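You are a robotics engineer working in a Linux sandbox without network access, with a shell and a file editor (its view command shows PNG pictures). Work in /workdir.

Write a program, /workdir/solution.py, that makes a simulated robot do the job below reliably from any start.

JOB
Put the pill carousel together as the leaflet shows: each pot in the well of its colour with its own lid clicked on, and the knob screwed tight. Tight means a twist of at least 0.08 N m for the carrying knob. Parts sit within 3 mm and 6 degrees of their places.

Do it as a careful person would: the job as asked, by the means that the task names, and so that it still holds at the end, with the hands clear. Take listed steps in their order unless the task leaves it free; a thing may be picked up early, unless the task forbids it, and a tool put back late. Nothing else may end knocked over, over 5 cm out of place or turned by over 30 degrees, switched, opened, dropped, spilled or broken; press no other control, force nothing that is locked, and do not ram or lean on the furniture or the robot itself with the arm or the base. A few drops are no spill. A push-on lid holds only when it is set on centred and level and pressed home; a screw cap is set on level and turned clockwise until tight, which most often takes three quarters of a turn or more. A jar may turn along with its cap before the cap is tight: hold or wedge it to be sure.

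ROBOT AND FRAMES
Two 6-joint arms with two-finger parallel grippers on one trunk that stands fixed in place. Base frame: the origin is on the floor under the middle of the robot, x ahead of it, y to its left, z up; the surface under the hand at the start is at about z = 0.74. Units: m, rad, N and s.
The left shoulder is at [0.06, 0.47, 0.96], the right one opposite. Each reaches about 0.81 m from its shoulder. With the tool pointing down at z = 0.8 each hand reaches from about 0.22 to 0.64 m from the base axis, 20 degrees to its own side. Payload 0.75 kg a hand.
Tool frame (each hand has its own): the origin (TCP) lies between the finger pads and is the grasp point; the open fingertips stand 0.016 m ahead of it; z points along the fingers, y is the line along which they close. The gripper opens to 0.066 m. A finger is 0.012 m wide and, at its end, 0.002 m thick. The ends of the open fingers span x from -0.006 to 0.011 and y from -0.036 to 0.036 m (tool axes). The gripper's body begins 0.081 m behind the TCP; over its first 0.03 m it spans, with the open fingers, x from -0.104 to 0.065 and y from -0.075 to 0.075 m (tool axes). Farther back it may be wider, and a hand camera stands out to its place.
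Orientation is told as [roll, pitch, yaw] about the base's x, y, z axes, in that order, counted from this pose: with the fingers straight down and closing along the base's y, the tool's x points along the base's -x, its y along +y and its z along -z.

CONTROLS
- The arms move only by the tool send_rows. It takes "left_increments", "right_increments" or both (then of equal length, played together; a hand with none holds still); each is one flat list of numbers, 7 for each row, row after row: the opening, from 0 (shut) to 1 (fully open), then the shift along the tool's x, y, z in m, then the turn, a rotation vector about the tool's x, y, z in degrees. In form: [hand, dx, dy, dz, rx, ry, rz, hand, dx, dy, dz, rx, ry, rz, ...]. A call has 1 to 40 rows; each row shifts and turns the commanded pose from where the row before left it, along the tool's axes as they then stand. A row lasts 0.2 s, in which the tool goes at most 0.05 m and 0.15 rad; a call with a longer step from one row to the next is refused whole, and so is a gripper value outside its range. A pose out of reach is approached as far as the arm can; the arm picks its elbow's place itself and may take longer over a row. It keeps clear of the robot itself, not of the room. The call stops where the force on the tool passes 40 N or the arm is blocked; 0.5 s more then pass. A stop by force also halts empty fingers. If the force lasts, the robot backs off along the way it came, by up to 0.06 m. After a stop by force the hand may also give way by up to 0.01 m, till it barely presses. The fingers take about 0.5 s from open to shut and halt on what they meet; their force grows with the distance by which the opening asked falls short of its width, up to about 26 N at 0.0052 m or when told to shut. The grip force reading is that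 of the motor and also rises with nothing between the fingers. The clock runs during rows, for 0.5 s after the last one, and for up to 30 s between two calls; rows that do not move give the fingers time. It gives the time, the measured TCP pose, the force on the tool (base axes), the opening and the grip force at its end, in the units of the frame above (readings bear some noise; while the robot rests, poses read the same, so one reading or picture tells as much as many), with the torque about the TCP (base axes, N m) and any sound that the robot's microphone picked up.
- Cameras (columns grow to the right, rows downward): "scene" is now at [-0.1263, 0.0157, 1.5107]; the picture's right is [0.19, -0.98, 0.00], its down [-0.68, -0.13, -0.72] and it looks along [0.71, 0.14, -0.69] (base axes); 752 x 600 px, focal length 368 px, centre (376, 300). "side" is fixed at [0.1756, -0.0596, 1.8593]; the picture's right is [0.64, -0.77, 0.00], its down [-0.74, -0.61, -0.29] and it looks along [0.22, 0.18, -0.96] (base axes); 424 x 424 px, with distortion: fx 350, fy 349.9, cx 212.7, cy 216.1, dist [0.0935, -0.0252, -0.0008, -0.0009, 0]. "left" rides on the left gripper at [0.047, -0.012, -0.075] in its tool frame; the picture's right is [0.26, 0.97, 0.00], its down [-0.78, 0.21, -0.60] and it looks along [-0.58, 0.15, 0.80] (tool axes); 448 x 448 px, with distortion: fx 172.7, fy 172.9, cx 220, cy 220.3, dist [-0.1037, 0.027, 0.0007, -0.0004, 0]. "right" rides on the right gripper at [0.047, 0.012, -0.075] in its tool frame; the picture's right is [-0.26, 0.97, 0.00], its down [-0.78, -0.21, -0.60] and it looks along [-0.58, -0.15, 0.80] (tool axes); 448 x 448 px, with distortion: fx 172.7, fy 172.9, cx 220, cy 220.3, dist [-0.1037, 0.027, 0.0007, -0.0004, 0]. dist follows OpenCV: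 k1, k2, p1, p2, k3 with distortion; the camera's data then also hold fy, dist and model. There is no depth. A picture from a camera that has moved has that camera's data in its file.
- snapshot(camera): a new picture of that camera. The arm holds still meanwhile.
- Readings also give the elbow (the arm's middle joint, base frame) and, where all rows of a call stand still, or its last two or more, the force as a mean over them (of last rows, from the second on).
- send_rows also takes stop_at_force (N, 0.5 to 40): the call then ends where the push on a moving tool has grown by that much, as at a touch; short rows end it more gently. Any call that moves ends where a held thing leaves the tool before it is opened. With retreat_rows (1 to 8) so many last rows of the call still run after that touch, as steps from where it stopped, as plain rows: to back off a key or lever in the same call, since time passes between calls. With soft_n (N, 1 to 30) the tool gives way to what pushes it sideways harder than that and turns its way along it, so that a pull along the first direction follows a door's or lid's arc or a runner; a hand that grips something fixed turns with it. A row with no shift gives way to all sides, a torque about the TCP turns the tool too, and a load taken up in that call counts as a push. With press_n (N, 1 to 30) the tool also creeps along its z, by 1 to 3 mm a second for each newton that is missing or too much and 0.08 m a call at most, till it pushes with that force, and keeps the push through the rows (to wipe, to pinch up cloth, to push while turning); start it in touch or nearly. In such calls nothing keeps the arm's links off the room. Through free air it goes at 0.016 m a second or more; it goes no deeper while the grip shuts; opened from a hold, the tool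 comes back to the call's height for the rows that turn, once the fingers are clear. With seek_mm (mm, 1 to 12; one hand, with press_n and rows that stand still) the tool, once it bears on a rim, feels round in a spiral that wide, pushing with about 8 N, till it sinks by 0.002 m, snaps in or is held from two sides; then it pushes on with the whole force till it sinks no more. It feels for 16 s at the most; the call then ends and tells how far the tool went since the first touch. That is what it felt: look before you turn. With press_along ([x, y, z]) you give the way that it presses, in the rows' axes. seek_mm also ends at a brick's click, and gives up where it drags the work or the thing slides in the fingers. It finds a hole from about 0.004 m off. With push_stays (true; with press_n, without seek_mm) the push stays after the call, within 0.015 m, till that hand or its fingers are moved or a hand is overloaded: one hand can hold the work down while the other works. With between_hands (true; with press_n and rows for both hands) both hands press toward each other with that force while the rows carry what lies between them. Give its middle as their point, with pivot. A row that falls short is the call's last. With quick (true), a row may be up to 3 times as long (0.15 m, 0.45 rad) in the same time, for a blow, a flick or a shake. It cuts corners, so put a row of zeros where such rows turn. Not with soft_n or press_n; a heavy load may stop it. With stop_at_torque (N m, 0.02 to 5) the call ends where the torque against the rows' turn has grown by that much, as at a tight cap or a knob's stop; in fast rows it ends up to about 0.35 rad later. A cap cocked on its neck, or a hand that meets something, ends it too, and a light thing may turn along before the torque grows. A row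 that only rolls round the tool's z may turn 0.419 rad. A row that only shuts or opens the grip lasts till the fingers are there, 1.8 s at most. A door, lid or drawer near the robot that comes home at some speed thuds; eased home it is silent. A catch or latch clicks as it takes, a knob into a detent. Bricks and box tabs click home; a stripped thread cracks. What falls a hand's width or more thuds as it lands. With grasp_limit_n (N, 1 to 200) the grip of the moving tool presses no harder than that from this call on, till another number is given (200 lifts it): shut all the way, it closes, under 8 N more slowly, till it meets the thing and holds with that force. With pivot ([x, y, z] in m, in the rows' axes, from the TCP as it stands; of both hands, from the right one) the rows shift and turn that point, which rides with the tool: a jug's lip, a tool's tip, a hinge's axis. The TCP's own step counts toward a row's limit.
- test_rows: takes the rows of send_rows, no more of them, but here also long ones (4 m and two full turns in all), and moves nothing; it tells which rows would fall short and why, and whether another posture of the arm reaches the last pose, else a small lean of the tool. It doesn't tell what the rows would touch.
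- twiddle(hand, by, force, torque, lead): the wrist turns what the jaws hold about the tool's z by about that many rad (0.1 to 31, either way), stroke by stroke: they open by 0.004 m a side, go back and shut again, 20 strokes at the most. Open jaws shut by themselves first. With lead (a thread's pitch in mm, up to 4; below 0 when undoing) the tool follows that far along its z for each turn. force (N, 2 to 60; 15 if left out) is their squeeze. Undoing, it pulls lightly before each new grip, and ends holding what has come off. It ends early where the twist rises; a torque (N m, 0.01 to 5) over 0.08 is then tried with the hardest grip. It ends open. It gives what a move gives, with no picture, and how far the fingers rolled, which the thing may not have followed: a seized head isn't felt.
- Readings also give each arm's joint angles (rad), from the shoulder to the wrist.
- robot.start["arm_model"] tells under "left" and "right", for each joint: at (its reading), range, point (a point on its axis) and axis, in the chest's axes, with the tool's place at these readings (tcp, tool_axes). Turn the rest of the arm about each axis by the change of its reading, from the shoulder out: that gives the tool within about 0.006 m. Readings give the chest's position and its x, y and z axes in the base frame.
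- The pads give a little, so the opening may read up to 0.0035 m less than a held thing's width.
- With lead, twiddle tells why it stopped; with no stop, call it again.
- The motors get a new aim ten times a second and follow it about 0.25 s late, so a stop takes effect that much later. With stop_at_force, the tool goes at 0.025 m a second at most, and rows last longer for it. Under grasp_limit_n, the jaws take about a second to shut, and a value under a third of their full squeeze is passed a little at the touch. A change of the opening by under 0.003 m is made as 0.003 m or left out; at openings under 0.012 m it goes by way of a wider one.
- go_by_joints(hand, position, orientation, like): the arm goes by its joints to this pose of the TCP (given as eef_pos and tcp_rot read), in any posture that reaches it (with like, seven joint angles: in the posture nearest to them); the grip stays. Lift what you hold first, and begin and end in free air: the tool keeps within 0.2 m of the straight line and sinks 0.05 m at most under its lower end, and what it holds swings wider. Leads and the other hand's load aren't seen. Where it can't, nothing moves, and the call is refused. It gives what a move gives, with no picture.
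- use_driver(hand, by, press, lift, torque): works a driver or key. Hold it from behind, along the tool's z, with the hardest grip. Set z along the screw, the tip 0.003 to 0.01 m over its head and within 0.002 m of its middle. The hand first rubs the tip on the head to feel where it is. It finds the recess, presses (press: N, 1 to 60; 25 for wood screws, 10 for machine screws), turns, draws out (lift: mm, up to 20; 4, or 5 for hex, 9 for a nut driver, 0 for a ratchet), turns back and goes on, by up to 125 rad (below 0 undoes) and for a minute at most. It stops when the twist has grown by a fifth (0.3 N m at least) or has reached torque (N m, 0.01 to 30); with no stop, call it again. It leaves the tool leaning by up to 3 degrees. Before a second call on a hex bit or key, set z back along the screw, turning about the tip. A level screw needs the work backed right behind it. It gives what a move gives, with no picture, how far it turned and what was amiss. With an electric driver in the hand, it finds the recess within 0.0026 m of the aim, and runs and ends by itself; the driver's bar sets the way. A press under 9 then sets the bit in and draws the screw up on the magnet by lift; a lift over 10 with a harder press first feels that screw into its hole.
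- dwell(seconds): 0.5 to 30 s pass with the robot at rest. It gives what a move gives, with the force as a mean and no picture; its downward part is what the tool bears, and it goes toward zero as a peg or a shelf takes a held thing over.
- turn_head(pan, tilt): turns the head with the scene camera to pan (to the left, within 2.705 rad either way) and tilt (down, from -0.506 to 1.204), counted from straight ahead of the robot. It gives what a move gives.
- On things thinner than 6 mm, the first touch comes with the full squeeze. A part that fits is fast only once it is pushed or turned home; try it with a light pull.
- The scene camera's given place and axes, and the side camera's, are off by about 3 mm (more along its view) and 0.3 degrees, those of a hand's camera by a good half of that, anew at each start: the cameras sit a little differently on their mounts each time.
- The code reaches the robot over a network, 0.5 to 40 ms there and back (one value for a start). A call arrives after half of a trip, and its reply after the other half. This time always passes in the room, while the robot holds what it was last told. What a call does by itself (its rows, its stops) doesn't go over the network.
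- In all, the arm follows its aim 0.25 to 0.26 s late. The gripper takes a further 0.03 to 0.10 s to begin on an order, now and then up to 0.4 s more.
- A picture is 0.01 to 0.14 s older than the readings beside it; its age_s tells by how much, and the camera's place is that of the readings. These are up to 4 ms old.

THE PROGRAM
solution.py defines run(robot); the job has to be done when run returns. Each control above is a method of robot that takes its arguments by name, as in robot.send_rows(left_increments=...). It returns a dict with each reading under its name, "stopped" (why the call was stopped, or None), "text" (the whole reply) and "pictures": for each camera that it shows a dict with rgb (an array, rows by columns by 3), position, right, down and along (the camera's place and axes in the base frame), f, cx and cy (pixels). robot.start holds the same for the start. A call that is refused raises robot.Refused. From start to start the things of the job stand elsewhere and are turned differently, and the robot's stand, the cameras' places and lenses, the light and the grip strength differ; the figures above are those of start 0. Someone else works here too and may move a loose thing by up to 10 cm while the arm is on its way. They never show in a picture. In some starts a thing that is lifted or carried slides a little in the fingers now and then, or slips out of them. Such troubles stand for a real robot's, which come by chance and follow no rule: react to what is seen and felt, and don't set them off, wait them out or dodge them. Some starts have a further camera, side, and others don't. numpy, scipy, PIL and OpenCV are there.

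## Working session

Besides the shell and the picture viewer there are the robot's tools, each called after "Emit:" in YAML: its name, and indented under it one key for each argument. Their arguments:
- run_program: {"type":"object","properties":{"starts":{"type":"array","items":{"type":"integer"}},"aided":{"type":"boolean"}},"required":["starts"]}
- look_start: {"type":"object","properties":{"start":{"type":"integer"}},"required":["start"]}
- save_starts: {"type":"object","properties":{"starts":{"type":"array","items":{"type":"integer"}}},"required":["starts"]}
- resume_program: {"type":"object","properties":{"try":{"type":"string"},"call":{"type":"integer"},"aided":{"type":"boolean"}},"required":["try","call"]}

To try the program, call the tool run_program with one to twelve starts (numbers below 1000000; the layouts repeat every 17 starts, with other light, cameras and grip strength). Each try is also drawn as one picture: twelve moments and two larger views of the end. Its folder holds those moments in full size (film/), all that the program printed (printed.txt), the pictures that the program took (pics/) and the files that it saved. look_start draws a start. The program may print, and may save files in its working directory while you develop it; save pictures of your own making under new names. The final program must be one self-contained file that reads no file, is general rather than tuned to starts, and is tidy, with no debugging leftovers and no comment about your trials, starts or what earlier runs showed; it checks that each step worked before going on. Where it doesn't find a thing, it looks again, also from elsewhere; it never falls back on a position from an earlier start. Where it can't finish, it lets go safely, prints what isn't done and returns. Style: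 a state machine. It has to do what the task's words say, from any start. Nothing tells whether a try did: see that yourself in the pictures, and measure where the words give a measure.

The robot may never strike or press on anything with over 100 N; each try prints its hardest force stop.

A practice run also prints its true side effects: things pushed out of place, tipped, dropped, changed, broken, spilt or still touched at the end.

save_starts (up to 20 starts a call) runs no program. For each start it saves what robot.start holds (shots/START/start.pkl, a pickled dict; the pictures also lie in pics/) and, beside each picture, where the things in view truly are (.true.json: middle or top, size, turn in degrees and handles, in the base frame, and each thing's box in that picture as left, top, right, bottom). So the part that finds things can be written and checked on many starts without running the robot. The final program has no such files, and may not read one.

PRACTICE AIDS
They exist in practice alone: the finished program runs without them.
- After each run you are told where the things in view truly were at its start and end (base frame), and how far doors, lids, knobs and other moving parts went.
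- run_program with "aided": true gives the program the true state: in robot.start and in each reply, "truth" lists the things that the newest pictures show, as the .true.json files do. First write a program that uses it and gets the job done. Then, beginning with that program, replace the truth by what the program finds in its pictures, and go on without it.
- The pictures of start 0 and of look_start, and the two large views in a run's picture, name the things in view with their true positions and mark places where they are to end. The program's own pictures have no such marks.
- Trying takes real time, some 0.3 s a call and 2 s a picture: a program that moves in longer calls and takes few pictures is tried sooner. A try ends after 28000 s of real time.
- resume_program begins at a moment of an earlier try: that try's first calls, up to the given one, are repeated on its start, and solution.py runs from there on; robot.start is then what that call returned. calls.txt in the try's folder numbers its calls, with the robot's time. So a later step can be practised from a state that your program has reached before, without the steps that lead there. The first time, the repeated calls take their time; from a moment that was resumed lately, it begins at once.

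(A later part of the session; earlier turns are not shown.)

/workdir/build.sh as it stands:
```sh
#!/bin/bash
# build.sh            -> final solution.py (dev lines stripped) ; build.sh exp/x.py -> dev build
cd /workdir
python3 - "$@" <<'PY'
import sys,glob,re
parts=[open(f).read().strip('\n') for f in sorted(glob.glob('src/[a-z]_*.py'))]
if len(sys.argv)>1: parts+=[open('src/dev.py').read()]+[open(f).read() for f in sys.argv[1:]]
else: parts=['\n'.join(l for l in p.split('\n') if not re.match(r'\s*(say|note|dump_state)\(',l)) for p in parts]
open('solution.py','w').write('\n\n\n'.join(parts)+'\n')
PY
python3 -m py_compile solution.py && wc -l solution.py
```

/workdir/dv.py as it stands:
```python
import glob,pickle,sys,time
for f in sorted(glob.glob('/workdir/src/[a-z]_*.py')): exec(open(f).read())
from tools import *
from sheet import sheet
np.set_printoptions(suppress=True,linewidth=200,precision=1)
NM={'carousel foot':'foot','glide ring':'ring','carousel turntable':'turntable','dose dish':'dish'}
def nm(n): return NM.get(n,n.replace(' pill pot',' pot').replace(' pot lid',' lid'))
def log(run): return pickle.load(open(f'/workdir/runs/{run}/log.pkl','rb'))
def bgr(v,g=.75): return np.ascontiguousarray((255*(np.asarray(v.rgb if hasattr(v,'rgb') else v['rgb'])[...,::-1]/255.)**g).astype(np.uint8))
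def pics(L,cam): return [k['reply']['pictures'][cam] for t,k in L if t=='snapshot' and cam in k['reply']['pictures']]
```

View /workdir/pics/f5.png

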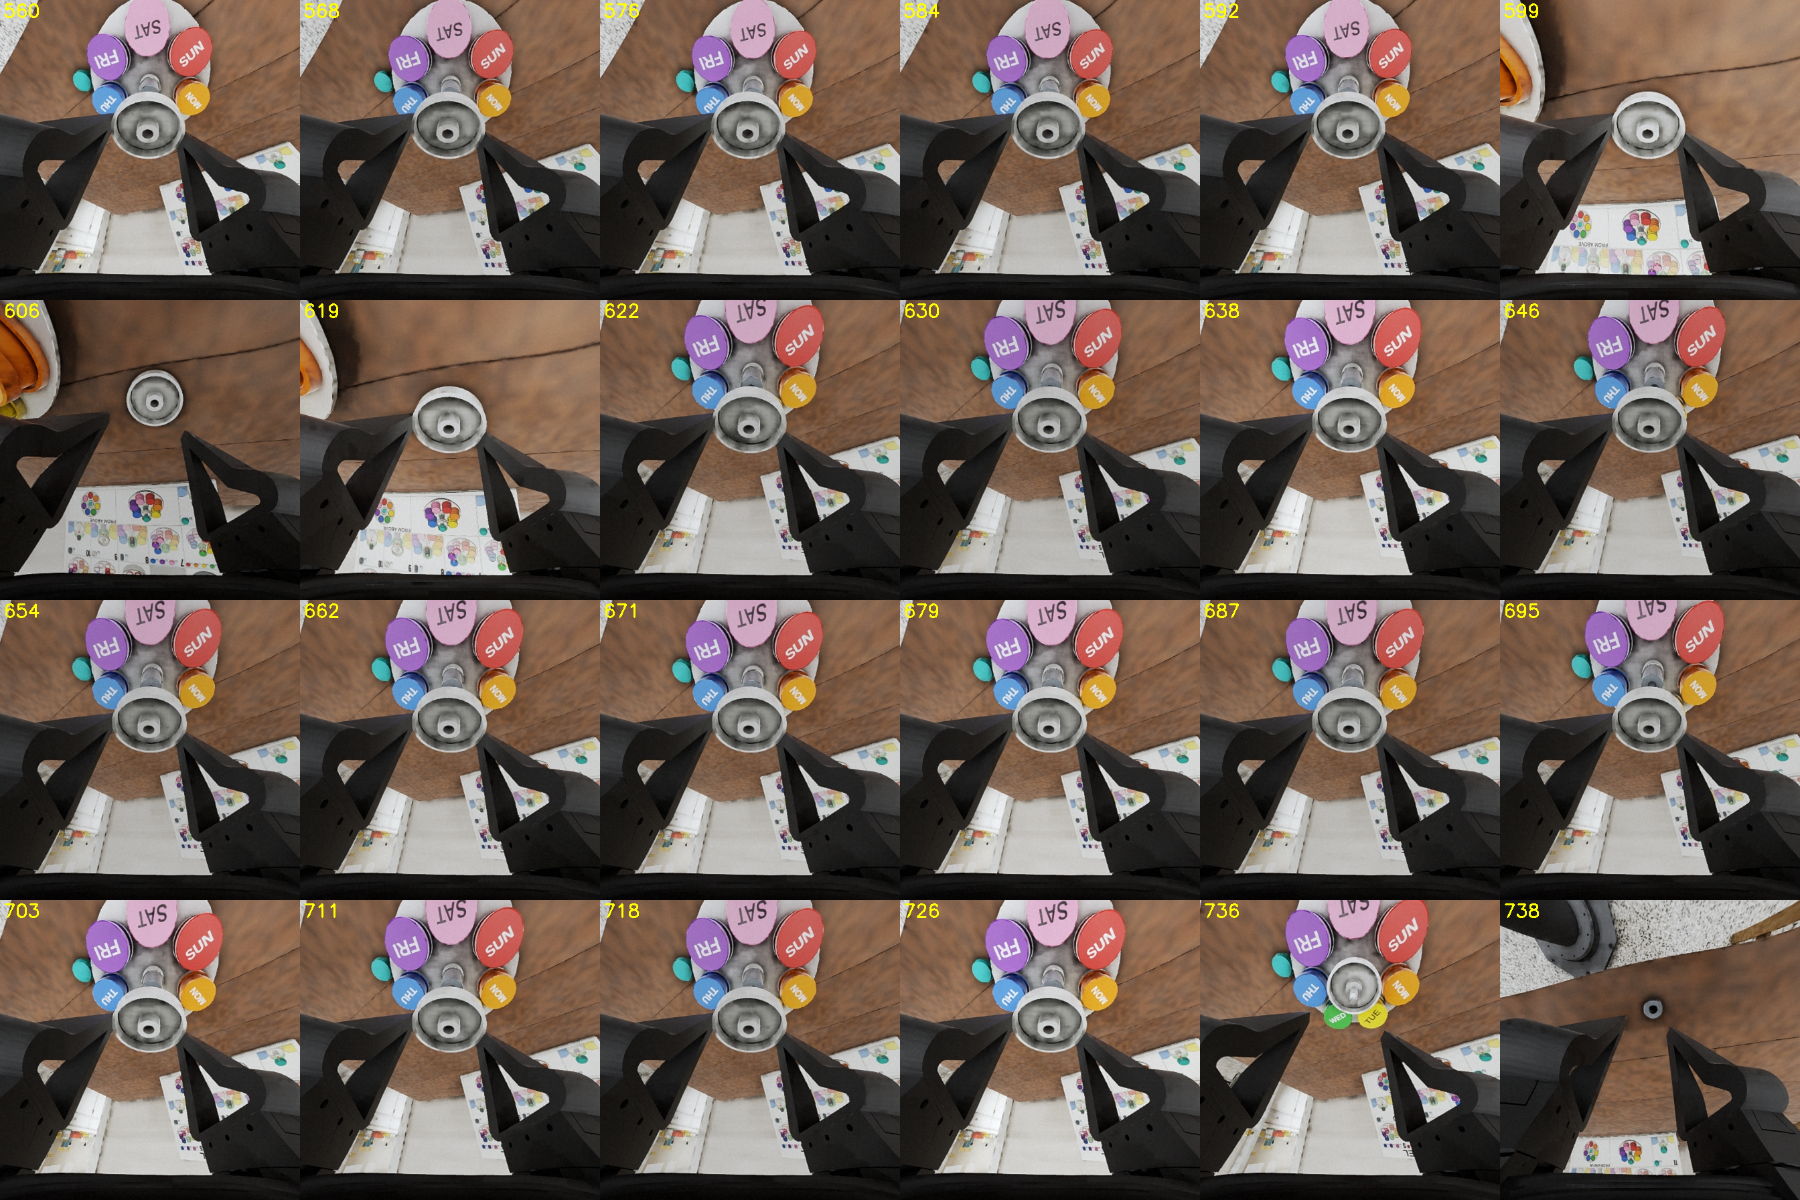

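```bash
cd /workdir && ./build.sh exp/full.py && cat exp/full.py
```

```text
1839 solution.py
def run(robot): dev_run(robot, lambda r: Job(r).run())
```

Emit:
run_program:
  starts: [340005,340008,510012,510013,510014,510015,510016,680005,170005,255001,425003,595009]
  aided: true

```text
start 340005: the program ran to its end; ended at 942 s after 568 calls; force stops 0; side effects: none; picture: runs/025_start340005/film.png
truly, at the start (base frame, m): carousel foot middle [0.483, 0.183, 0.806], turned -97.0 degrees; glide ring middle [0.35, 0.296, 0.744], turned -87.0 degrees; carousel turntable middle [0.556, 0.421, 0.754], turned -64.0 degrees; red pill pot middle [0.699, -0.105, 0.757], turned 23.0 degrees; orange pill pot middle [0.523, 0.034, 0.757], turned -94.0 degrees; yellow pill pot middle [0.598, -0.163, 0.757], turned -60.0 degrees; green pill pot middle [0.495, -0.236, 0.757], turned -13.0 degrees; blue pill pot middle [0.681, -0.245, 0.757], turned -64.0 degrees; purple pill pot middle [0.523, -0.044, 0.757], turned 94.0 degrees; pink pill pot middle [0.645, 0.184, 0.757], turned 75.0 degrees; long column middle [0.352, 0.072, 0.76], turned -94.0 degrees; dose dish middle [0.352, 0.376, 0.747], turned -5.0 degrees; short column middle [0.284, 0.369, 0.746], turned -9.0 degrees; red pot lid middle [0.34, -0.152, 0.746], turned -94.0 degrees; orange pot lid middle [0.589, -0.064, 0.746], turned 9.0 degrees; yellow pot lid middle [0.453, -0.152, 0.746], turned -33.0 degrees
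truly, at the end (base frame, m): carousel foot middle [0.394, 0.124, 0.805], turned -131.0 degrees; glide ring middle [0.395, 0.125, 0.76], turned -119.0 degrees; carousel turntable middle [0.395, 0.125, 0.778], turned 171.0 degrees; red pill pot middle [0.405, 0.19, 0.786], turned -86.0 degrees; orange pill pot middle [0.452, 0.157, 0.786], turned 162.0 degrees; yellow pill pot middle [0.456, 0.1, 0.786], turned 68.0 degrees; green pill pot middle [0.414, 0.061, 0.786], turned 65.0 degrees; blue pill pot middle [0.357, 0.07, 0.786], turned -28.0 degrees; purple pill pot middle [0.328, 0.121, 0.786], turned 64.0 degrees; pink pill pot middle [0.35, 0.174, 0.786], turned 85.0 degrees; long column middle [0.394, 0.124, 0.812], turned -101.0 degrees; dose dish middle [0.394, 0.124, 0.839], turned -53.0 degrees; short column middle [0.394, 0.124, 0.852], turned -53.0 degrees; red pot lid middle [0.405, 0.19, 0.801], turned 85.0 degrees; orange pot lid middle [0.452, 0.157, 0.801], turned -177.0 degrees; yellow pot lid middle [0.456, 0.1, 0.801], turned 85.0 degrees
The carousel is put together: every lid clicked, and the knob took 0.62 N m.

start 340008: the program ran to its end; ended at 937 s after 549 calls; force stops 0; side effects: none; picture: runs/025_start340008/film.png
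truly, at the start (base frame, m): carousel foot middle [0.54, -0.03, 0.806], turned -90.0 degrees; glide ring middle [0.398, 0.124, 0.744], turned -26.0 degrees; carousel turntable middle [0.563, 0.319, 0.754], turned 23.0 degrees; red pill pot middle [0.547, 0.137, 0.757], turned 161.0 degrees; orange pill pot middle [0.435, -0.526, 0.757], turned -175.0 degrees; yellow pill pot middle [0.595, -0.343, 0.757], turned -95.0 degrees; green pill pot middle [0.513, -0.35, 0.757], turned -77.0 degrees; blue pill pot middle [0.661, -0.094, 0.757], turned 96.0 degrees; purple pill pot middle [0.712, -0.354, 0.757], turned 22.0 degrees; pink pill pot middle [0.679, -0.275, 0.757], turned 113.0 degrees; long column middle [0.408, 0.002, 0.76], turned -109.0 degrees; dose dish middle [0.362, 0.211, 0.747], turned 176.0 degrees; short column middle [0.404, 0.34, 0.746], turned -12.0 degrees; red pot lid middle [0.723, -0.434, 0.746], turned -136.0 degrees; orange pot lid middle [0.471, -0.453, 0.746], turned -177.0 degrees; yellow pot lid middle [0.391, -0.247, 0.746], turned -86.0 degrees
truly, at the end (base frame, m): carousel foot middle [0.407, 0.038, 0.805], turned -100.0 degrees; glide ring middle [0.407, 0.038, 0.76], turned -50.0 degrees; carousel turntable middle [0.407, 0.038, 0.778], turned -173.0 degrees; red pill pot middle [0.398, 0.104, 0.786], turned 125.0 degrees; orange pill pot middle [0.453, 0.085, 0.786], turned 62.0 degrees; yellow pill pot middle [0.473, 0.032, 0.786], turned 71.0 degrees; green pill pot middle [0.443, -0.017, 0.786], turned 31.0 degrees; blue pill pot middle [0.385, -0.025, 0.786], turned 164.0 degrees; purple pill pot middle [0.344, 0.016, 0.786], turned 35.0 degrees; pink pill pot middle [0.35, 0.073, 0.786], turned 68.0 degrees; long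 column middle [0.406, 0.038, 0.812], turned -108.0 degrees; dose dish middle [0.406, 0.038, 0.839], turned 172.0 degrees; short column middle [0.406, 0.038, 0.852], turned -44.0 degrees; red pot lid middle [0.398, 0.104, 0.801], turned 138.0 degrees; orange pot lid middle [0.453, 0.085, 0.801], turned 13.0 degrees; yellow pot lid middle [0.473, 0.032, 0.801], turned 20.0 degrees
The carousel is put together: every lid clicked, and the knob took 0.48 N m.

start 510012: the program ran to its end; ended at 897 s after 510 calls; force stops 0; side effects: none; picture: runs/025_start510012/film.png
truly, at the start (base frame, m): carousel foot middle [0.524, -0.028, 0.806], turned -177.0 degrees; glide ring middle [0.328, 0.082, 0.744], turned -61.0 degrees; carousel turntable middle [0.492, 0.176, 0.754], turned -3.0 degrees; red pill pot middle [0.353, -0.067, 0.757], turned -24.0 degrees; orange pill pot middle [0.389, -0.329, 0.757], turned 34.0 degrees; yellow pill pot middle [0.726, -0.334, 0.757], turned -180.0 degrees; green pill pot middle [0.409, -0.51, 0.757], turned 157.0 degrees; blue pill pot middle [0.566, -0.379, 0.757], turned 180.0 degrees; purple pill pot middle [0.401, -0.188, 0.757], turned -169.0 degrees; pink pill pot middle [0.556, -0.3, 0.757], turned -100.0 degrees; long column middle [0.347, 0.287, 0.76], turned -75.0 degrees; dose dish middle [0.527, 0.399, 0.747], turned 116.0 degrees; short column middle [0.294, 0.312, 0.746], turned 1.0 degrees; red pot lid middle [0.484, -0.214, 0.746], turned 38.0 degrees; orange pot lid middle [0.308, -0.354, 0.746], turned 154.0 degrees; yellow pot lid middle [0.295, -0.269, 0.746], turned 13.0 degrees
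truly, at the end (base frame, m): carousel foot middle [0.364, -0.002, 0.805], turned -163.0 degrees; glide ring middle [0.364, -0.001, 0.76], turned -83.0 degrees; carousel turntable middle [0.364, -0.001, 0.778], turned -170.0 degrees; red pill pot middle [0.353, 0.064, 0.786], turned -155.0 degrees; orange pill pot middle [0.408, 0.048, 0.786], turned -119.0 degrees; yellow pill pot middle [0.429, -0.005, 0.786], turned -13.0 degrees; green pill pot middle [0.402, -0.055, 0.786], turned -73.0 degrees; blue pill pot middle [0.345, -0.065, 0.786], turned -111.0 degrees; purple pill pot middle [0.301, -0.027, 0.786], turned -179.0 degrees; pink pill pot middle [0.306, 0.031, 0.786], turned -134.0 degrees; long column middle [0.364, -0.001, 0.812], turned -91.0 degrees; dose dish middle [0.364, -0.002, 0.839], turned 69.0 degrees; short column middle [0.364, -0.002, 0.852], turned -24.0 degrees; red pot lid middle [0.353, 0.064, 0.801], turned -56.0 degrees; orange pot lid middle [0.408, 0.048, 0.801], turned -37.0 degrees; yellow pot lid middle [0.429, -0.005, 0.801], turned 113.0 degrees
The carousel is put together: every lid clicked, and the knob took 0.29 N m.

start 510013: the program ran to its end; ended at 953 s after 555 calls; force stops 0; side effects: none; picture: runs/025_start510013/film.png
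truly, at the start (base frame, m): carousel foot middle [0.572, 0.075, 0.806], turned -92.0 degrees; glide ring middle [0.397, 0.021, 0.744], turned 32.0 degrees; carousel turntable middle [0.51, 0.411, 0.754], turned -64.0 degrees; red pill pot middle [0.599, 0.232, 0.757], turned -149.0 degrees; orange pill pot middle [0.475, 0.204, 0.757], turned -14.0 degrees; yellow pill pot middle [0.665, -0.189, 0.757], turned 162.0 degrees; green pill pot middle [0.525, -0.264, 0.757], turned -70.0 degrees; blue pill pot middle [0.651, -0.304, 0.757], turned 67.0 degrees; purple pill pot middle [0.495, -0.338, 0.757], turned -110.0 degrees; pink pill pot middle [0.65, -0.072, 0.757], turned 116.0 degrees; long column middle [0.536, 0.241, 0.76], turned 169.0 degrees; dose dish middle [0.4, 0.219, 0.747], turned -84.0 degrees; short column middle [0.283, 0.486, 0.746], turned -10.0 degrees; red pot lid middle [0.463, -0.451, 0.746], turned -169.0 degrees; orange pot lid middle [0.293, -0.05, 0.746], turned -47.0 degrees; yellow pot lid middle [0.391, -0.069, 0.746], turned 50.0 degrees
truly, at the end (base frame, m): carousel foot middle [0.445, 0.08, 0.805], turned -99.0 degrees; glide ring middle [0.446, 0.08, 0.76], turned 14.0 degrees; carousel turntable middle [0.445, 0.081, 0.778], turned -173.0 degrees; red pill pot middle [0.436, 0.146, 0.786], turned 150.0 degrees; orange pill pot middle [0.491, 0.128, 0.786], turned -82.0 degrees; yellow pill pot middle [0.511, 0.074, 0.786], turned -26.0 degrees; green pill pot middle [0.482, 0.025, 0.786], turned 21.0 degrees; blue pill pot middle [0.425, 0.018, 0.786], turned 65.0 degrees; purple pill pot middle [0.383, 0.058, 0.786], turned -105.0 degrees; pink pill pot middle [0.389, 0.115, 0.786], turned 38.0 degrees; long column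 middle [0.445, 0.081, 0.812], turned 151.0 degrees; dose dish middle [0.445, 0.081, 0.839], turned -84.0 degrees; short column middle [0.445, 0.081, 0.852], turned -59.0 degrees; red pot lid middle [0.436, 0.146, 0.801], turned 65.0 degrees; orange pot lid middle [0.491, 0.128, 0.801], turned -108.0 degrees; yellow pot lid middle [0.511, 0.074, 0.801], turned 160.0 degrees
Setback: the blue pot is not where it was
The carousel is put together: every lid clicked, and the knob took 0.35 N m.

start 510014: the program ran to its end; ended at 913 s after 558 calls; force stops 0; side effects: none; picture: runs/025_start510014/film.png
truly, at the start (base frame, m): carousel foot middle [0.571, 0.075, 0.806], turned 102.0 degrees; glide ring middle [0.405, 0.087, 0.744], turned -10.0 degrees; carousel turntable middle [0.529, 0.333, 0.754], turned 12.0 degrees; red pill pot middle [0.499, -0.078, 0.757], turned 14.0 degrees; orange pill pot middle [0.445, -0.4, 0.757], turned -138.0 degrees; yellow pill pot middle [0.549, -0.4, 0.757], turned 93.0 degrees; green pill pot middle [0.549, -0.169, 0.757], turned 90.0 degrees; blue pill pot middle [0.622, -0.158, 0.757], turned 111.0 degrees; purple pill pot middle [0.685, -0.236, 0.757], turned -72.0 degrees; pink pill pot middle [0.462, -0.486, 0.757], turned -60.0 degrees; long column middle [0.308, 0.137, 0.76], turned -62.0 degrees; dose dish middle [0.342, 0.331, 0.747], turned -73.0 degrees; short column middle [0.286, 0.438, 0.746], turned -164.0 degrees; red pot lid middle [0.315, -0.232, 0.746], turned -41.0 degrees; orange pot lid middle [0.475, -0.217, 0.746], turned -80.0 degrees; yellow pot lid middle [0.393, -0.148, 0.746], turned -62.0 degrees
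truly, at the end (base frame, m): carousel foot middle [0.433, 0.087, 0.805], turned 84.0 degrees; glide ring middle [0.433, 0.088, 0.76], turned -59.0 degrees; carousel turntable middle [0.432, 0.087, 0.778], turned 177.0 degrees; red pill pot middle [0.436, 0.153, 0.786], turned -117.0 degrees; orange pill pot middle [0.486, 0.125, 0.786], turned 84.0 degrees; yellow pill pot middle [0.496, 0.069, 0.786], turned -107.0 degrees; green pill pot middle [0.457, 0.026, 0.786], turned 175.0 degrees; blue pill pot middle [0.4, 0.03, 0.786], turned 143.0 degrees; purple pill pot middle [0.366, 0.077, 0.786], turned -82.0 degrees; pink pill pot middle [0.382, 0.132, 0.786], turned -117.0 degrees; long column middle [0.432, 0.087, 0.812], turned -64.0 degrees; dose dish middle [0.432, 0.087, 0.839], turned -103.0 degrees; short column middle [0.433, 0.087, 0.852], turned 149.0 degrees; red pot lid middle [0.436, 0.153, 0.801], turned 148.0 degrees; orange pot lid middle [0.486, 0.125, 0.801], turned 118.0 degrees; yellow pot lid middle [0.496, 0.069, 0.801], turned 84.0 degrees
The carousel is put together: every lid clicked, and the knob took 0.32 N m.

start 510015: the program ran to its end; ended at 867 s after 514 calls; force stops 0; side effects: none; picture: runs/025_start510015/film.png
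truly, at the start (base frame, m): carousel foot middle [0.478, -0.024, 0.806], turned -99.0 degrees; glide ring middle [0.313, 0.059, 0.744], turned -55.0 degrees; carousel turntable middle [0.514, 0.271, 0.754], turned 157.0 degrees; red pill pot middle [0.58, -0.237, 0.757], turned -27.0 degrees; orange pill pot middle [0.5, -0.4, 0.757], turned 112.0 degrees; yellow pill pot middle [0.655, -0.051, 0.757], turned -7.0 degrees; green pill pot middle [0.413, -0.511, 0.757], turned -116.0 degrees; blue pill pot middle [0.69, -0.337, 0.757], turned -74.0 degrees; purple pill pot middle [0.503, -0.26, 0.757], turned -104.0 degrees; pink pill pot middle [0.464, -0.179, 0.757], turned 126.0 degrees; long column middle [0.345, 0.138, 0.76], turned -67.0 degrees; dose dish middle [0.326, 0.245, 0.747], turned -56.0 degrees; short column middle [0.438, 0.438, 0.746], turned 134.0 degrees; red pot lid middle [0.307, -0.373, 0.746], turned -104.0 degrees; orange pot lid middle [0.517, -0.506, 0.746], turned 117.0 degrees; yellow pot lid middle [0.34, -0.187, 0.746], turned 72.0 degrees
truly, at the end (base frame, m): carousel foot middle [0.428, 0.065, 0.805], turned -99.0 degrees; glide ring middle [0.428, 0.065, 0.76], turned -74.0 degrees; carousel turntable middle [0.428, 0.065, 0.778], turned -179.0 degrees; red pill pot middle [0.426, 0.132, 0.786], turned -137.0 degrees; orange pill pot middle [0.479, 0.108, 0.786], turned -38.0 degrees; yellow pill pot middle [0.492, 0.052, 0.786], turned 86.0 degrees; green pill pot middle [0.458, 0.006, 0.786], turned 9.0 degrees; blue pill pot middle [0.4, 0.005, 0.786], turned -17.0 degrees; purple pill pot middle [0.363, 0.05, 0.786], turned -116.0 degrees; pink pill pot middle [0.375, 0.106, 0.786], turned 54.0 degrees; long column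 middle [0.428, 0.065, 0.812], turned -80.0 degrees; dose dish middle [0.428, 0.065, 0.839], turned -70.0 degrees; short column middle [0.428, 0.065, 0.852], turned 86.0 degrees; red pot lid middle [0.426, 0.132, 0.801], turned 115.0 degrees; orange pot lid middle [0.479, 0.108, 0.801], turned -45.0 degrees; yellow pot lid middle [0.492, 0.052, 0.801], turned 162.0 degrees
Setback: the green lid is not where it was
The carousel is put together: every lid clicked, and the knob took 0.31 N m.

start 510016: the program ran to its end; ended at 879 s after 514 calls; force stops 0; side effects: none; picture: runs/025_start510016/film.png
truly, at the start (base frame, m): carousel foot middle [0.426, 0.014, 0.806], turned -90.0 degrees; glide ring middle [0.295, 0.162, 0.744], turned -67.0 degrees; carousel turntable middle [0.485, 0.37, 0.754], turned 2.0 degrees; red pill pot middle [0.582, 0.057, 0.757], turned 4.0 degrees; orange pill pot middle [0.716, -0.276, 0.757], turned 30.0 degrees; yellow pill pot middle [0.426, -0.365, 0.757], turned 176.0 degrees; green pill pot middle [0.454, -0.247, 0.757], turned 11.0 degrees; blue pill pot middle [0.557, -0.185, 0.757], turned 150.0 degrees; purple pill pot middle [0.333, -0.333, 0.757], turned -30.0 degrees; pink pill pot middle [0.489, -0.447, 0.757], turned 144.0 degrees; long column middle [0.49, 0.134, 0.76], turned -175.0 degrees; dose dish middle [0.331, 0.496, 0.747], turned 103.0 degrees; short column middle [0.421, 0.145, 0.746], turned 152.0 degrees; red pot lid middle [0.4, -0.494, 0.746], turned -104.0 degrees; orange pot lid middle [0.353, -0.153, 0.746], turned 111.0 degrees; yellow pot lid middle [0.465, -0.151, 0.746], turned 123.0 degrees
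truly, at the end (base frame, m): carousel foot middle [0.389, 0.041, 0.805], turned -96.0 degrees; glide ring middle [0.389, 0.042, 0.76], turned -94.0 degrees; carousel turntable middle [0.388, 0.042, 0.778], turned -176.0 degrees; red pill pot middle [0.384, 0.108, 0.786], turned -33.0 degrees; orange pill pot middle [0.437, 0.086, 0.786], turned -133.0 degrees; yellow pill pot middle [0.454, 0.031, 0.786], turned -30.0 degrees; green pill pot middle [0.421, -0.016, 0.786], turned 102.0 degrees; blue pill pot middle [0.363, -0.02, 0.786], turned 162.0 degrees; purple pill pot middle [0.325, 0.022, 0.786], turned -48.0 degrees; pink pill pot middle [0.334, 0.081, 0.786], turned 105.0 degrees; long column middle [0.388, 0.042, 0.812], turned -151.0 degrees; dose dish middle [0.388, 0.041, 0.839], turned 48.0 degrees; short column middle [0.388, 0.041, 0.852], turned -170.0 degrees; red pot lid middle [0.384, 0.108, 0.801], turned 140.0 degrees; orange pot lid middle [0.437, 0.086, 0.801], turned -108.0 degrees; yellow pot lid middle [0.454, 0.031, 0.801], turned -95.0 degrees
The carousel is put together: every lid clicked, and the knob took 0.27 N m.

start 680005: the program ran to its end; ended at 966 s after 570 calls; force stops 0; side effects: none; picture: runs/025_start680005/film.png
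truly, at the start (base frame, m): carousel foot middle [0.483, 0.183, 0.806], turned -97.0 degrees; glide ring middle [0.35, 0.296, 0.744], turned -87.0 degrees; carousel turntable middle [0.556, 0.421, 0.754], turned -64.0 degrees; red pill pot middle [0.699, -0.105, 0.757], turned 23.0 degrees; orange pill pot middle [0.523, 0.034, 0.757], turned -94.0 degrees; yellow pill pot middle [0.598, -0.163, 0.757], turned -60.0 degrees; green pill pot middle [0.495, -0.236, 0.757], turned -13.0 degrees; blue pill pot middle [0.681, -0.245, 0.757], turned -64.0 degrees; purple pill pot middle [0.523, -0.044, 0.757], turned 94.0 degrees; pink pill pot middle [0.646, 0.184, 0.757], turned 75.0 degrees; long column middle [0.352, 0.071, 0.76], turned -94.0 degrees; dose dish middle [0.352, 0.376, 0.747], turned -5.0 degrees; short column middle [0.285, 0.369, 0.746], turned -9.0 degrees; red pot lid middle [0.34, -0.152, 0.746], turned -94.0 degrees; orange pot lid middle [0.589, -0.064, 0.746], turned 9.0 degrees; yellow pot lid middle [0.453, -0.152, 0.746], turned -33.0 degrees
truly, at the end (base frame, m): carousel foot middle [0.4, 0.123, 0.805], turned -114.0 degrees; glide ring middle [0.4, 0.124, 0.76], turned -107.0 degrees; carousel turntable middle [0.4, 0.123, 0.778], turned -172.0 degrees; red pill pot middle [0.39, 0.189, 0.786], turned -60.0 degrees; orange pill pot middle [0.446, 0.171, 0.786], turned 178.0 degrees; yellow pill pot middle [0.466, 0.117, 0.786], turned 94.0 degrees; green pill pot middle [0.436, 0.068, 0.786], turned 85.0 degrees; blue pill pot middle [0.379, 0.06, 0.786], turned -13.0 degrees; purple pill pot middle [0.338, 0.1, 0.786], turned 81.0 degrees; pink pill pot middle [0.343, 0.157, 0.786], turned 91.0 degrees; long column middle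 [0.4, 0.123, 0.812], turned -85.0 degrees; dose dish middle [0.4, 0.123, 0.839], turned -38.0 degrees; short column middle [0.4, 0.123, 0.852], turned -38.0 degrees; red pot lid middle [0.39, 0.189, 0.801], turned 102.0 degrees; orange pot lid middle [0.446, 0.171, 0.801], turned -161.0 degrees; yellow pot lid middle [0.466, 0.117, 0.801], turned 104.0 degrees
The carousel is put together: every lid clicked, and the knob took 0.27 N m.

start 170005: the program ran to its end; ended at 987 s after 573 calls; force stops 0; side effects: none; picture: runs/025_start170005/film.png
truly, at the start (base frame, m): carousel foot middle [0.483, 0.183, 0.806], turned -97.0 degrees; glide ring middle [0.35, 0.296, 0.744], turned -87.0 degrees; carousel turntable middle [0.556, 0.421, 0.754], turned -64.0 degrees; red pill pot middle [0.699, -0.105, 0.757], turned 23.0 degrees; orange pill pot middle [0.523, 0.034, 0.757], turned -94.0 degrees; yellow pill pot middle [0.598, -0.163, 0.757], turned -60.0 degrees; green pill pot middle [0.495, -0.236, 0.757], turned -13.0 degrees; blue pill pot middle [0.681, -0.245, 0.757], turned -64.0 degrees; purple pill pot middle [0.523, -0.044, 0.757], turned 94.0 degrees; pink pill pot middle [0.646, 0.184, 0.757], turned 75.0 degrees; long column middle [0.352, 0.071, 0.76], turned -94.0 degrees; dose dish middle [0.352, 0.376, 0.747], turned -5.0 degrees; short column middle [0.285, 0.369, 0.746], turned -9.0 degrees; red pot lid middle [0.34, -0.152, 0.746], turned -94.0 degrees; orange pot lid middle [0.589, -0.064, 0.746], turned 9.0 degrees; yellow pot lid middle [0.453, -0.152, 0.746], turned -33.0 degrees
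truly, at the end (base frame, m): carousel foot middle [0.393, 0.123, 0.805], turned -123.0 degrees; glide ring middle [0.393, 0.124, 0.76], turned -104.0 degrees; carousel turntable middle [0.393, 0.123, 0.778], turned -175.0 degrees; red pill pot middle [0.387, 0.189, 0.786], turned -77.0 degrees; orange pill pot middle [0.441, 0.168, 0.786], turned 173.0 degrees; yellow pill pot middle [0.458, 0.113, 0.786], turned 92.0 degrees; green pill pot middle [0.427, 0.066, 0.786], turned 80.0 degrees; blue pill pot middle [0.369, 0.061, 0.786], turned -15.0 degrees; purple pill pot middle [0.33, 0.103, 0.786], turned 77.0 degrees; pink pill pot middle [0.338, 0.161, 0.786], turned 74.0 degrees; long column middle [0.392, 0.123, 0.812], turned -88.0 degrees; dose dish middle [0.392, 0.123, 0.839], turned -39.0 degrees; short column middle [0.392, 0.123, 0.852], turned -39.0 degrees; red pot lid middle [0.387, 0.189, 0.801], turned 97.0 degrees; orange pot lid middle [0.441, 0.168, 0.801], turned -163.0 degrees; yellow pot lid middle [0.458, 0.113, 0.801], turned 111.0 degrees
Setback: the foot has moved
Setback: the knob is not where it was
The carousel is put together: every lid clicked, and the knob took 0.26 N m.

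start 255001: the program ran to its end; ended at 894 s after 540 calls; force stops 0; side effects: none; picture: runs/025_start255001/film.png
truly, at the start (base frame, m): carousel foot middle [0.531, 0.031, 0.806], turned 19.0 degrees; glide ring middle [0.319, 0.056, 0.744], turned 123.0 degrees; carousel turntable middle [0.518, 0.302, 0.754], turned 19.0 degrees; red pill pot middle [0.55, -0.172, 0.757], turned -87.0 degrees; orange pill pot middle [0.622, -0.188, 0.757], turned 5.0 degrees; yellow pill pot middle [0.333, -0.421, 0.757], turned 102.0 degrees; green pill pot middle [0.343, -0.06, 0.757], turned 58.0 degrees; blue pill pot middle [0.652, -0.332, 0.757], turned -30.0 degrees; purple pill pot middle [0.573, -0.373, 0.757], turned -67.0 degrees; pink pill pot middle [0.489, -0.239, 0.757], turned 47.0 degrees; long column middle [0.344, 0.145, 0.76], turned -91.0 degrees; dose dish middle [0.298, 0.228, 0.747], turned -86.0 degrees; short column middle [0.331, 0.411, 0.746], turned -78.0 degrees; red pot lid middle [0.309, -0.283, 0.746], turned -82.0 degrees; orange pot lid middle [0.411, -0.272, 0.746], turned -65.0 degrees; yellow pot lid middle [0.325, -0.161, 0.746], turned 67.0 degrees
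truly, at the end (base frame, m): carousel foot middle [0.454, 0.091, 0.805], turned -10.0 degrees; glide ring middle [0.455, 0.091, 0.76], turned 100.0 degrees; carousel turntable middle [0.454, 0.091, 0.778], turned 159.0 degrees; red pill pot middle [0.477, 0.153, 0.786], turned 134.0 degrees; orange pill pot middle [0.517, 0.111, 0.786], turned -158.0 degrees; yellow pill pot middle [0.508, 0.053, 0.786], turned -83.0 degrees; green pill pot middle [0.459, 0.025, 0.786], turned -139.0 degrees; blue pill pot middle [0.405, 0.045, 0.786], turned 8.0 degrees; purple pill pot middle [0.388, 0.1, 0.786], turned -84.0 degrees; pink pill pot middle [0.42, 0.148, 0.786], turned -39.0 degrees; long column middle [0.454, 0.091, 0.812], turned -120.0 degrees; dose dish middle [0.454, 0.091, 0.839], turned -112.0 degrees; red pot lid middle [0.477, 0.153, 0.801], turned 97.0 degrees; orange pot lid middle [0.517, 0.111, 0.801], turned 69.0 degrees; yellow pot lid middle [0.508, 0.053, 0.801], turned -161.0 degrees; green pot lid middle [0.459, 0.025, 0.801], turned 99.0 degrees
The carousel is put together: every lid clicked, and the knob took 0.71 N m.

start 425003: the program ran to its end; ended at 951 s after 557 calls; force stops 0; side effects: none; picture: runs/025_start425003/film.png
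truly, at the start (base frame, m): carousel foot middle [0.491, -0.096, 0.806], turned -91.0 degrees; glide ring middle [0.36, 0.035, 0.744], turned 176.0 degrees; carousel turntable middle [0.543, 0.2, 0.754], turned 113.0 degrees; red pill pot middle [0.631, -0.09, 0.757], turned -173.0 degrees; orange pill pot middle [0.443, -0.361, 0.757], turned 173.0 degrees; yellow pill pot middle [0.402, -0.29, 0.757], turned -83.0 degrees; green pill pot middle [0.523, -0.403, 0.757], turned 100.0 degrees; blue pill pot middle [0.521, -0.22, 0.757], turned 17.0 degrees; purple pill pot middle [0.599, -0.228, 0.757], turned -98.0 degrees; pink pill pot middle [0.482, -0.541, 0.757], turned -94.0 degrees; long column middle [0.362, -0.093, 0.76], turned -67.0 degrees; dose dish middle [0.368, 0.123, 0.747], turned -90.0 degrees; short column middle [0.279, 0.34, 0.746], turned 12.0 degrees; red pot lid middle [0.371, -0.544, 0.746], turned -172.0 degrees; orange pot lid middle [0.404, -0.438, 0.746], turned -172.0 degrees; yellow pot lid middle [0.289, -0.188, 0.746], turned 104.0 degrees
truly, at the end (base frame, m): carousel foot middle [0.379, 0.044, 0.805], turned -82.0 degrees; glide ring middle [0.379, 0.045, 0.76], turned 167.0 degrees; carousel turntable middle [0.379, 0.045, 0.778], turned -180.0 degrees; red pill pot middle [0.378, 0.111, 0.786], turned 69.0 degrees; orange pill pot middle [0.43, 0.086, 0.786], turned 18.0 degrees; yellow pill pot middle [0.443, 0.03, 0.786], turned 60.0 degrees; green pill pot middle [0.408, -0.015, 0.786], turned -151.0 degrees; blue pill pot middle [0.349, -0.016, 0.786], turned 50.0 degrees; purple pill pot middle [0.314, 0.03, 0.786], turned -48.0 degrees; pink pill pot middle [0.327, 0.086, 0.786], turned -119.0 degrees; long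 column middle [0.378, 0.044, 0.812], turned -68.0 degrees; dose dish middle [0.378, 0.044, 0.839], turned -103.0 degrees; short column middle [0.379, 0.044, 0.852], turned -19.0 degrees; red pot lid middle [0.378, 0.111, 0.801], turned 139.0 degrees; orange pot lid middle [0.43, 0.086, 0.801], turned 61.0 degrees; yellow pot lid middle [0.443, 0.03, 0.801], turned -173.0 degrees
Setback: the purple pot is not where it was
The carousel is put together: every lid clicked, and the knob took 0.47 N m.

start 595009: the program ran to its end; ended at 838 s after 520 calls; force stops 0; side effects: none; picture: runs/025_start595009/film.png
truly, at the start (base frame, m): carousel foot middle [0.487, 0.08, 0.806], turned 180.0 degrees; glide ring middle [0.332, 0.089, 0.744], turned 49.0 degrees; carousel turntable middle [0.522, 0.376, 0.754], turned -117.0 degrees; red pill pot middle [0.336, -0.146, 0.757], turned 145.0 degrees; orange pill pot middle [0.545, -0.055, 0.757], turned 95.0 degrees; yellow pill pot middle [0.571, -0.149, 0.757], turned -53.0 degrees; green pill pot middle [0.315, -0.443, 0.757], turned 167.0 degrees; blue pill pot middle [0.65, -0.373, 0.757], turned -30.0 degrees; purple pill pot middle [0.578, -0.369, 0.757], turned -89.0 degrees; pink pill pot middle [0.424, -0.118, 0.757], turned 43.0 degrees; long column middle [0.302, 0.212, 0.76], turned 58.0 degrees; dose dish middle [0.319, 0.321, 0.747], turned 65.0 degrees; short column middle [0.29, 0.39, 0.746], turned 73.0 degrees; red pot lid middle [0.463, -0.45, 0.746], turned 131.0 degrees; orange pot lid middle [0.5, -0.171, 0.746], turned -96.0 degrees; yellow pot lid middle [0.3, -0.05, 0.746], turned -19.0 degrees
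truly, at the end (base frame, m): carousel foot middle [0.438, 0.083, 0.805], turned 166.0 degrees; glide ring middle [0.438, 0.083, 0.76], turned 23.0 degrees; carousel turntable middle [0.437, 0.083, 0.778], turned 178.0 degrees; red pill pot middle [0.439, 0.149, 0.786], turned 7.0 degrees; orange pill pot middle [0.49, 0.122, 0.786], turned -85.0 degrees; yellow pill pot middle [0.501, 0.066, 0.786], turned 88.0 degrees; green pill pot middle [0.463, 0.022, 0.786], turned -58.0 degrees; blue pill pot middle [0.406, 0.024, 0.786], turned 26.0 degrees; purple pill pot middle [0.372, 0.071, 0.786], turned -87.0 degrees; pink pill pot middle [0.387, 0.127, 0.786], turned -38.0 degrees; long column middle [0.437, 0.083, 0.812], turned 53.0 degrees; dose dish middle [0.437, 0.083, 0.839], turned 41.0 degrees; red pot lid middle [0.439, 0.149, 0.801], turned 3.0 degrees; orange pot lid middle [0.49, 0.122, 0.801], turned 89.0 degrees; yellow pot lid middle [0.501, 0.066, 0.801], turned -148.0 degrees; green pot lid middle [0.463, 0.022, 0.801], turned 100.0 degrees
The carousel is put together: every lid clicked, and the knob took 0.41 N m.
```

```bash
cd /workdir; cat t33.py; cat rp.py | head -60; python3 t33.py runs/025_* 2>&1 | tail -40
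```

```text
import re,sys,glob,collections,numpy as np
np.set_printoptions(suppress=True,precision=1,linewidth=200)
D=collections.defaultdict(list)
for f in sorted(sum([glob.glob(f'runs/{a}_*/dev.txt') for a in sys.argv[1:]],[])):
    for l in open(f):
        if 'stance' in l: st=l.split()[2],float(l.split()[4])
        m=re.search(r'=== fit (.*)',l)
        if m: name=m.group(1).split()[-1] if m.group(1).endswith(('pot','lid')) else m.group(1)
        m=re.search(r'\] hover \[(.*?)\]',l)
        if m: h=np.array(m.group(1).split(),float)
        m=re.search(r'\] down \[(.*?)\]',l)
        if m:
            d=np.array(m.group(1).split(),float); D[name].append((f[5:-8],st,h,d))
for n,v in D.items():
    H=np.array([x[2] for x in v]);Dn=np.array([x[3] for x in v]);ok=Dn[:,2]<-3
    print(n,len(v),'ok',ok.sum(),'H',np.median(H,0),H.std(0),'D',np.median(Dn[ok],0),Dn[ok].std(0))
    if n in('ring','knob'):
        for x in v: print('   ',*x)
for n in('lid','pot'):
    print(n,np.sort([x[3][2] for x in D[n]])[::-1][:60])
print()
S=collections.defaultdict(list)
for n in('ring','turntable','long column','dish','short column','knob'):
    for f,st,h,d in D[n]: S[f].append('%s%s %s'%(n[0],st[0][0].upper(),'(%.1f %.1f)'%tuple(d[:2]) if d[2]<-1.5 else 'X'))
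for f in S: print(f,*S[f])
exec(open('/workdir/dv.py').read())
import collections
def entries(run):
    L=log(run);pic=None
    for t,k in L:
        if t=='snapshot': pic=list(k['reply']['pictures'].values())[0];tr=k['reply'].get('truth')
        if t in('locate','hold'):
            tr2=tr.get('things') if isinstance(tr,dict) else tr
            k['truth']={nm(x['name']):x for x in tr2 or []}
            yield t,k,pic
def view_of(k,pic,st):
    a=Arm.__new__(Arm);a.__dict__.update([x for x in st['arms'] if x['side']==k['side']][0]);a.gap=k['gap']
    class R:
        def snapshot(s,camera): return {'pictures':{camera:pic}}
    a.robot=R();T=k['cam']@inverse(a.mount);a.angles=joint_angles(a.side,T)-a.offsets
    v=a.look();v.T=k['cam'];return v
def state(run): return pickle.load(open(sorted(glob.glob(f'/workdir/runs/{run}/state_*.pkl'))[0],'rb'))
def draw(v,T,tubes,scale=3,box=(120,110,330,290),others=()):
    im=cv2.resize(bgr(v,.6),None,fx=scale,fy=scale,interpolation=cv2.INTER_CUBIC)
    p,n,_=outline(v,T,tubes,others)
    if len(p):
        for x,y in v.pixels(apply(T,p)): cv2.circle(im,(int((x+.5)*scale),int((y+.5)*scale)),1,(0,0,255),-1)
    x0,y0,x1,y1=[b*scale for b in box]
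    return im[y0:y1,x0:x1]
def bench_of(path):
    b=Bench.__new__(Bench); b.arms=[Arm.__new__(Arm),Arm.__new__(Arm)]
    d=pickle.load(open(path,'rb'))
    for a,s in zip(b.arms,d.pop('arms')): a.__dict__.update(s)
    h=d.pop('hand'); b.hand=None if h is None else b.arms[h]
    b.__dict__.update(d); b.fixtures=[Tube(*t) for t in b.fixtures]; return b
def states(run): return sorted(glob.glob(f'/workdir/runs/{run}/state_*.pkl'))
lid []
pot []
```

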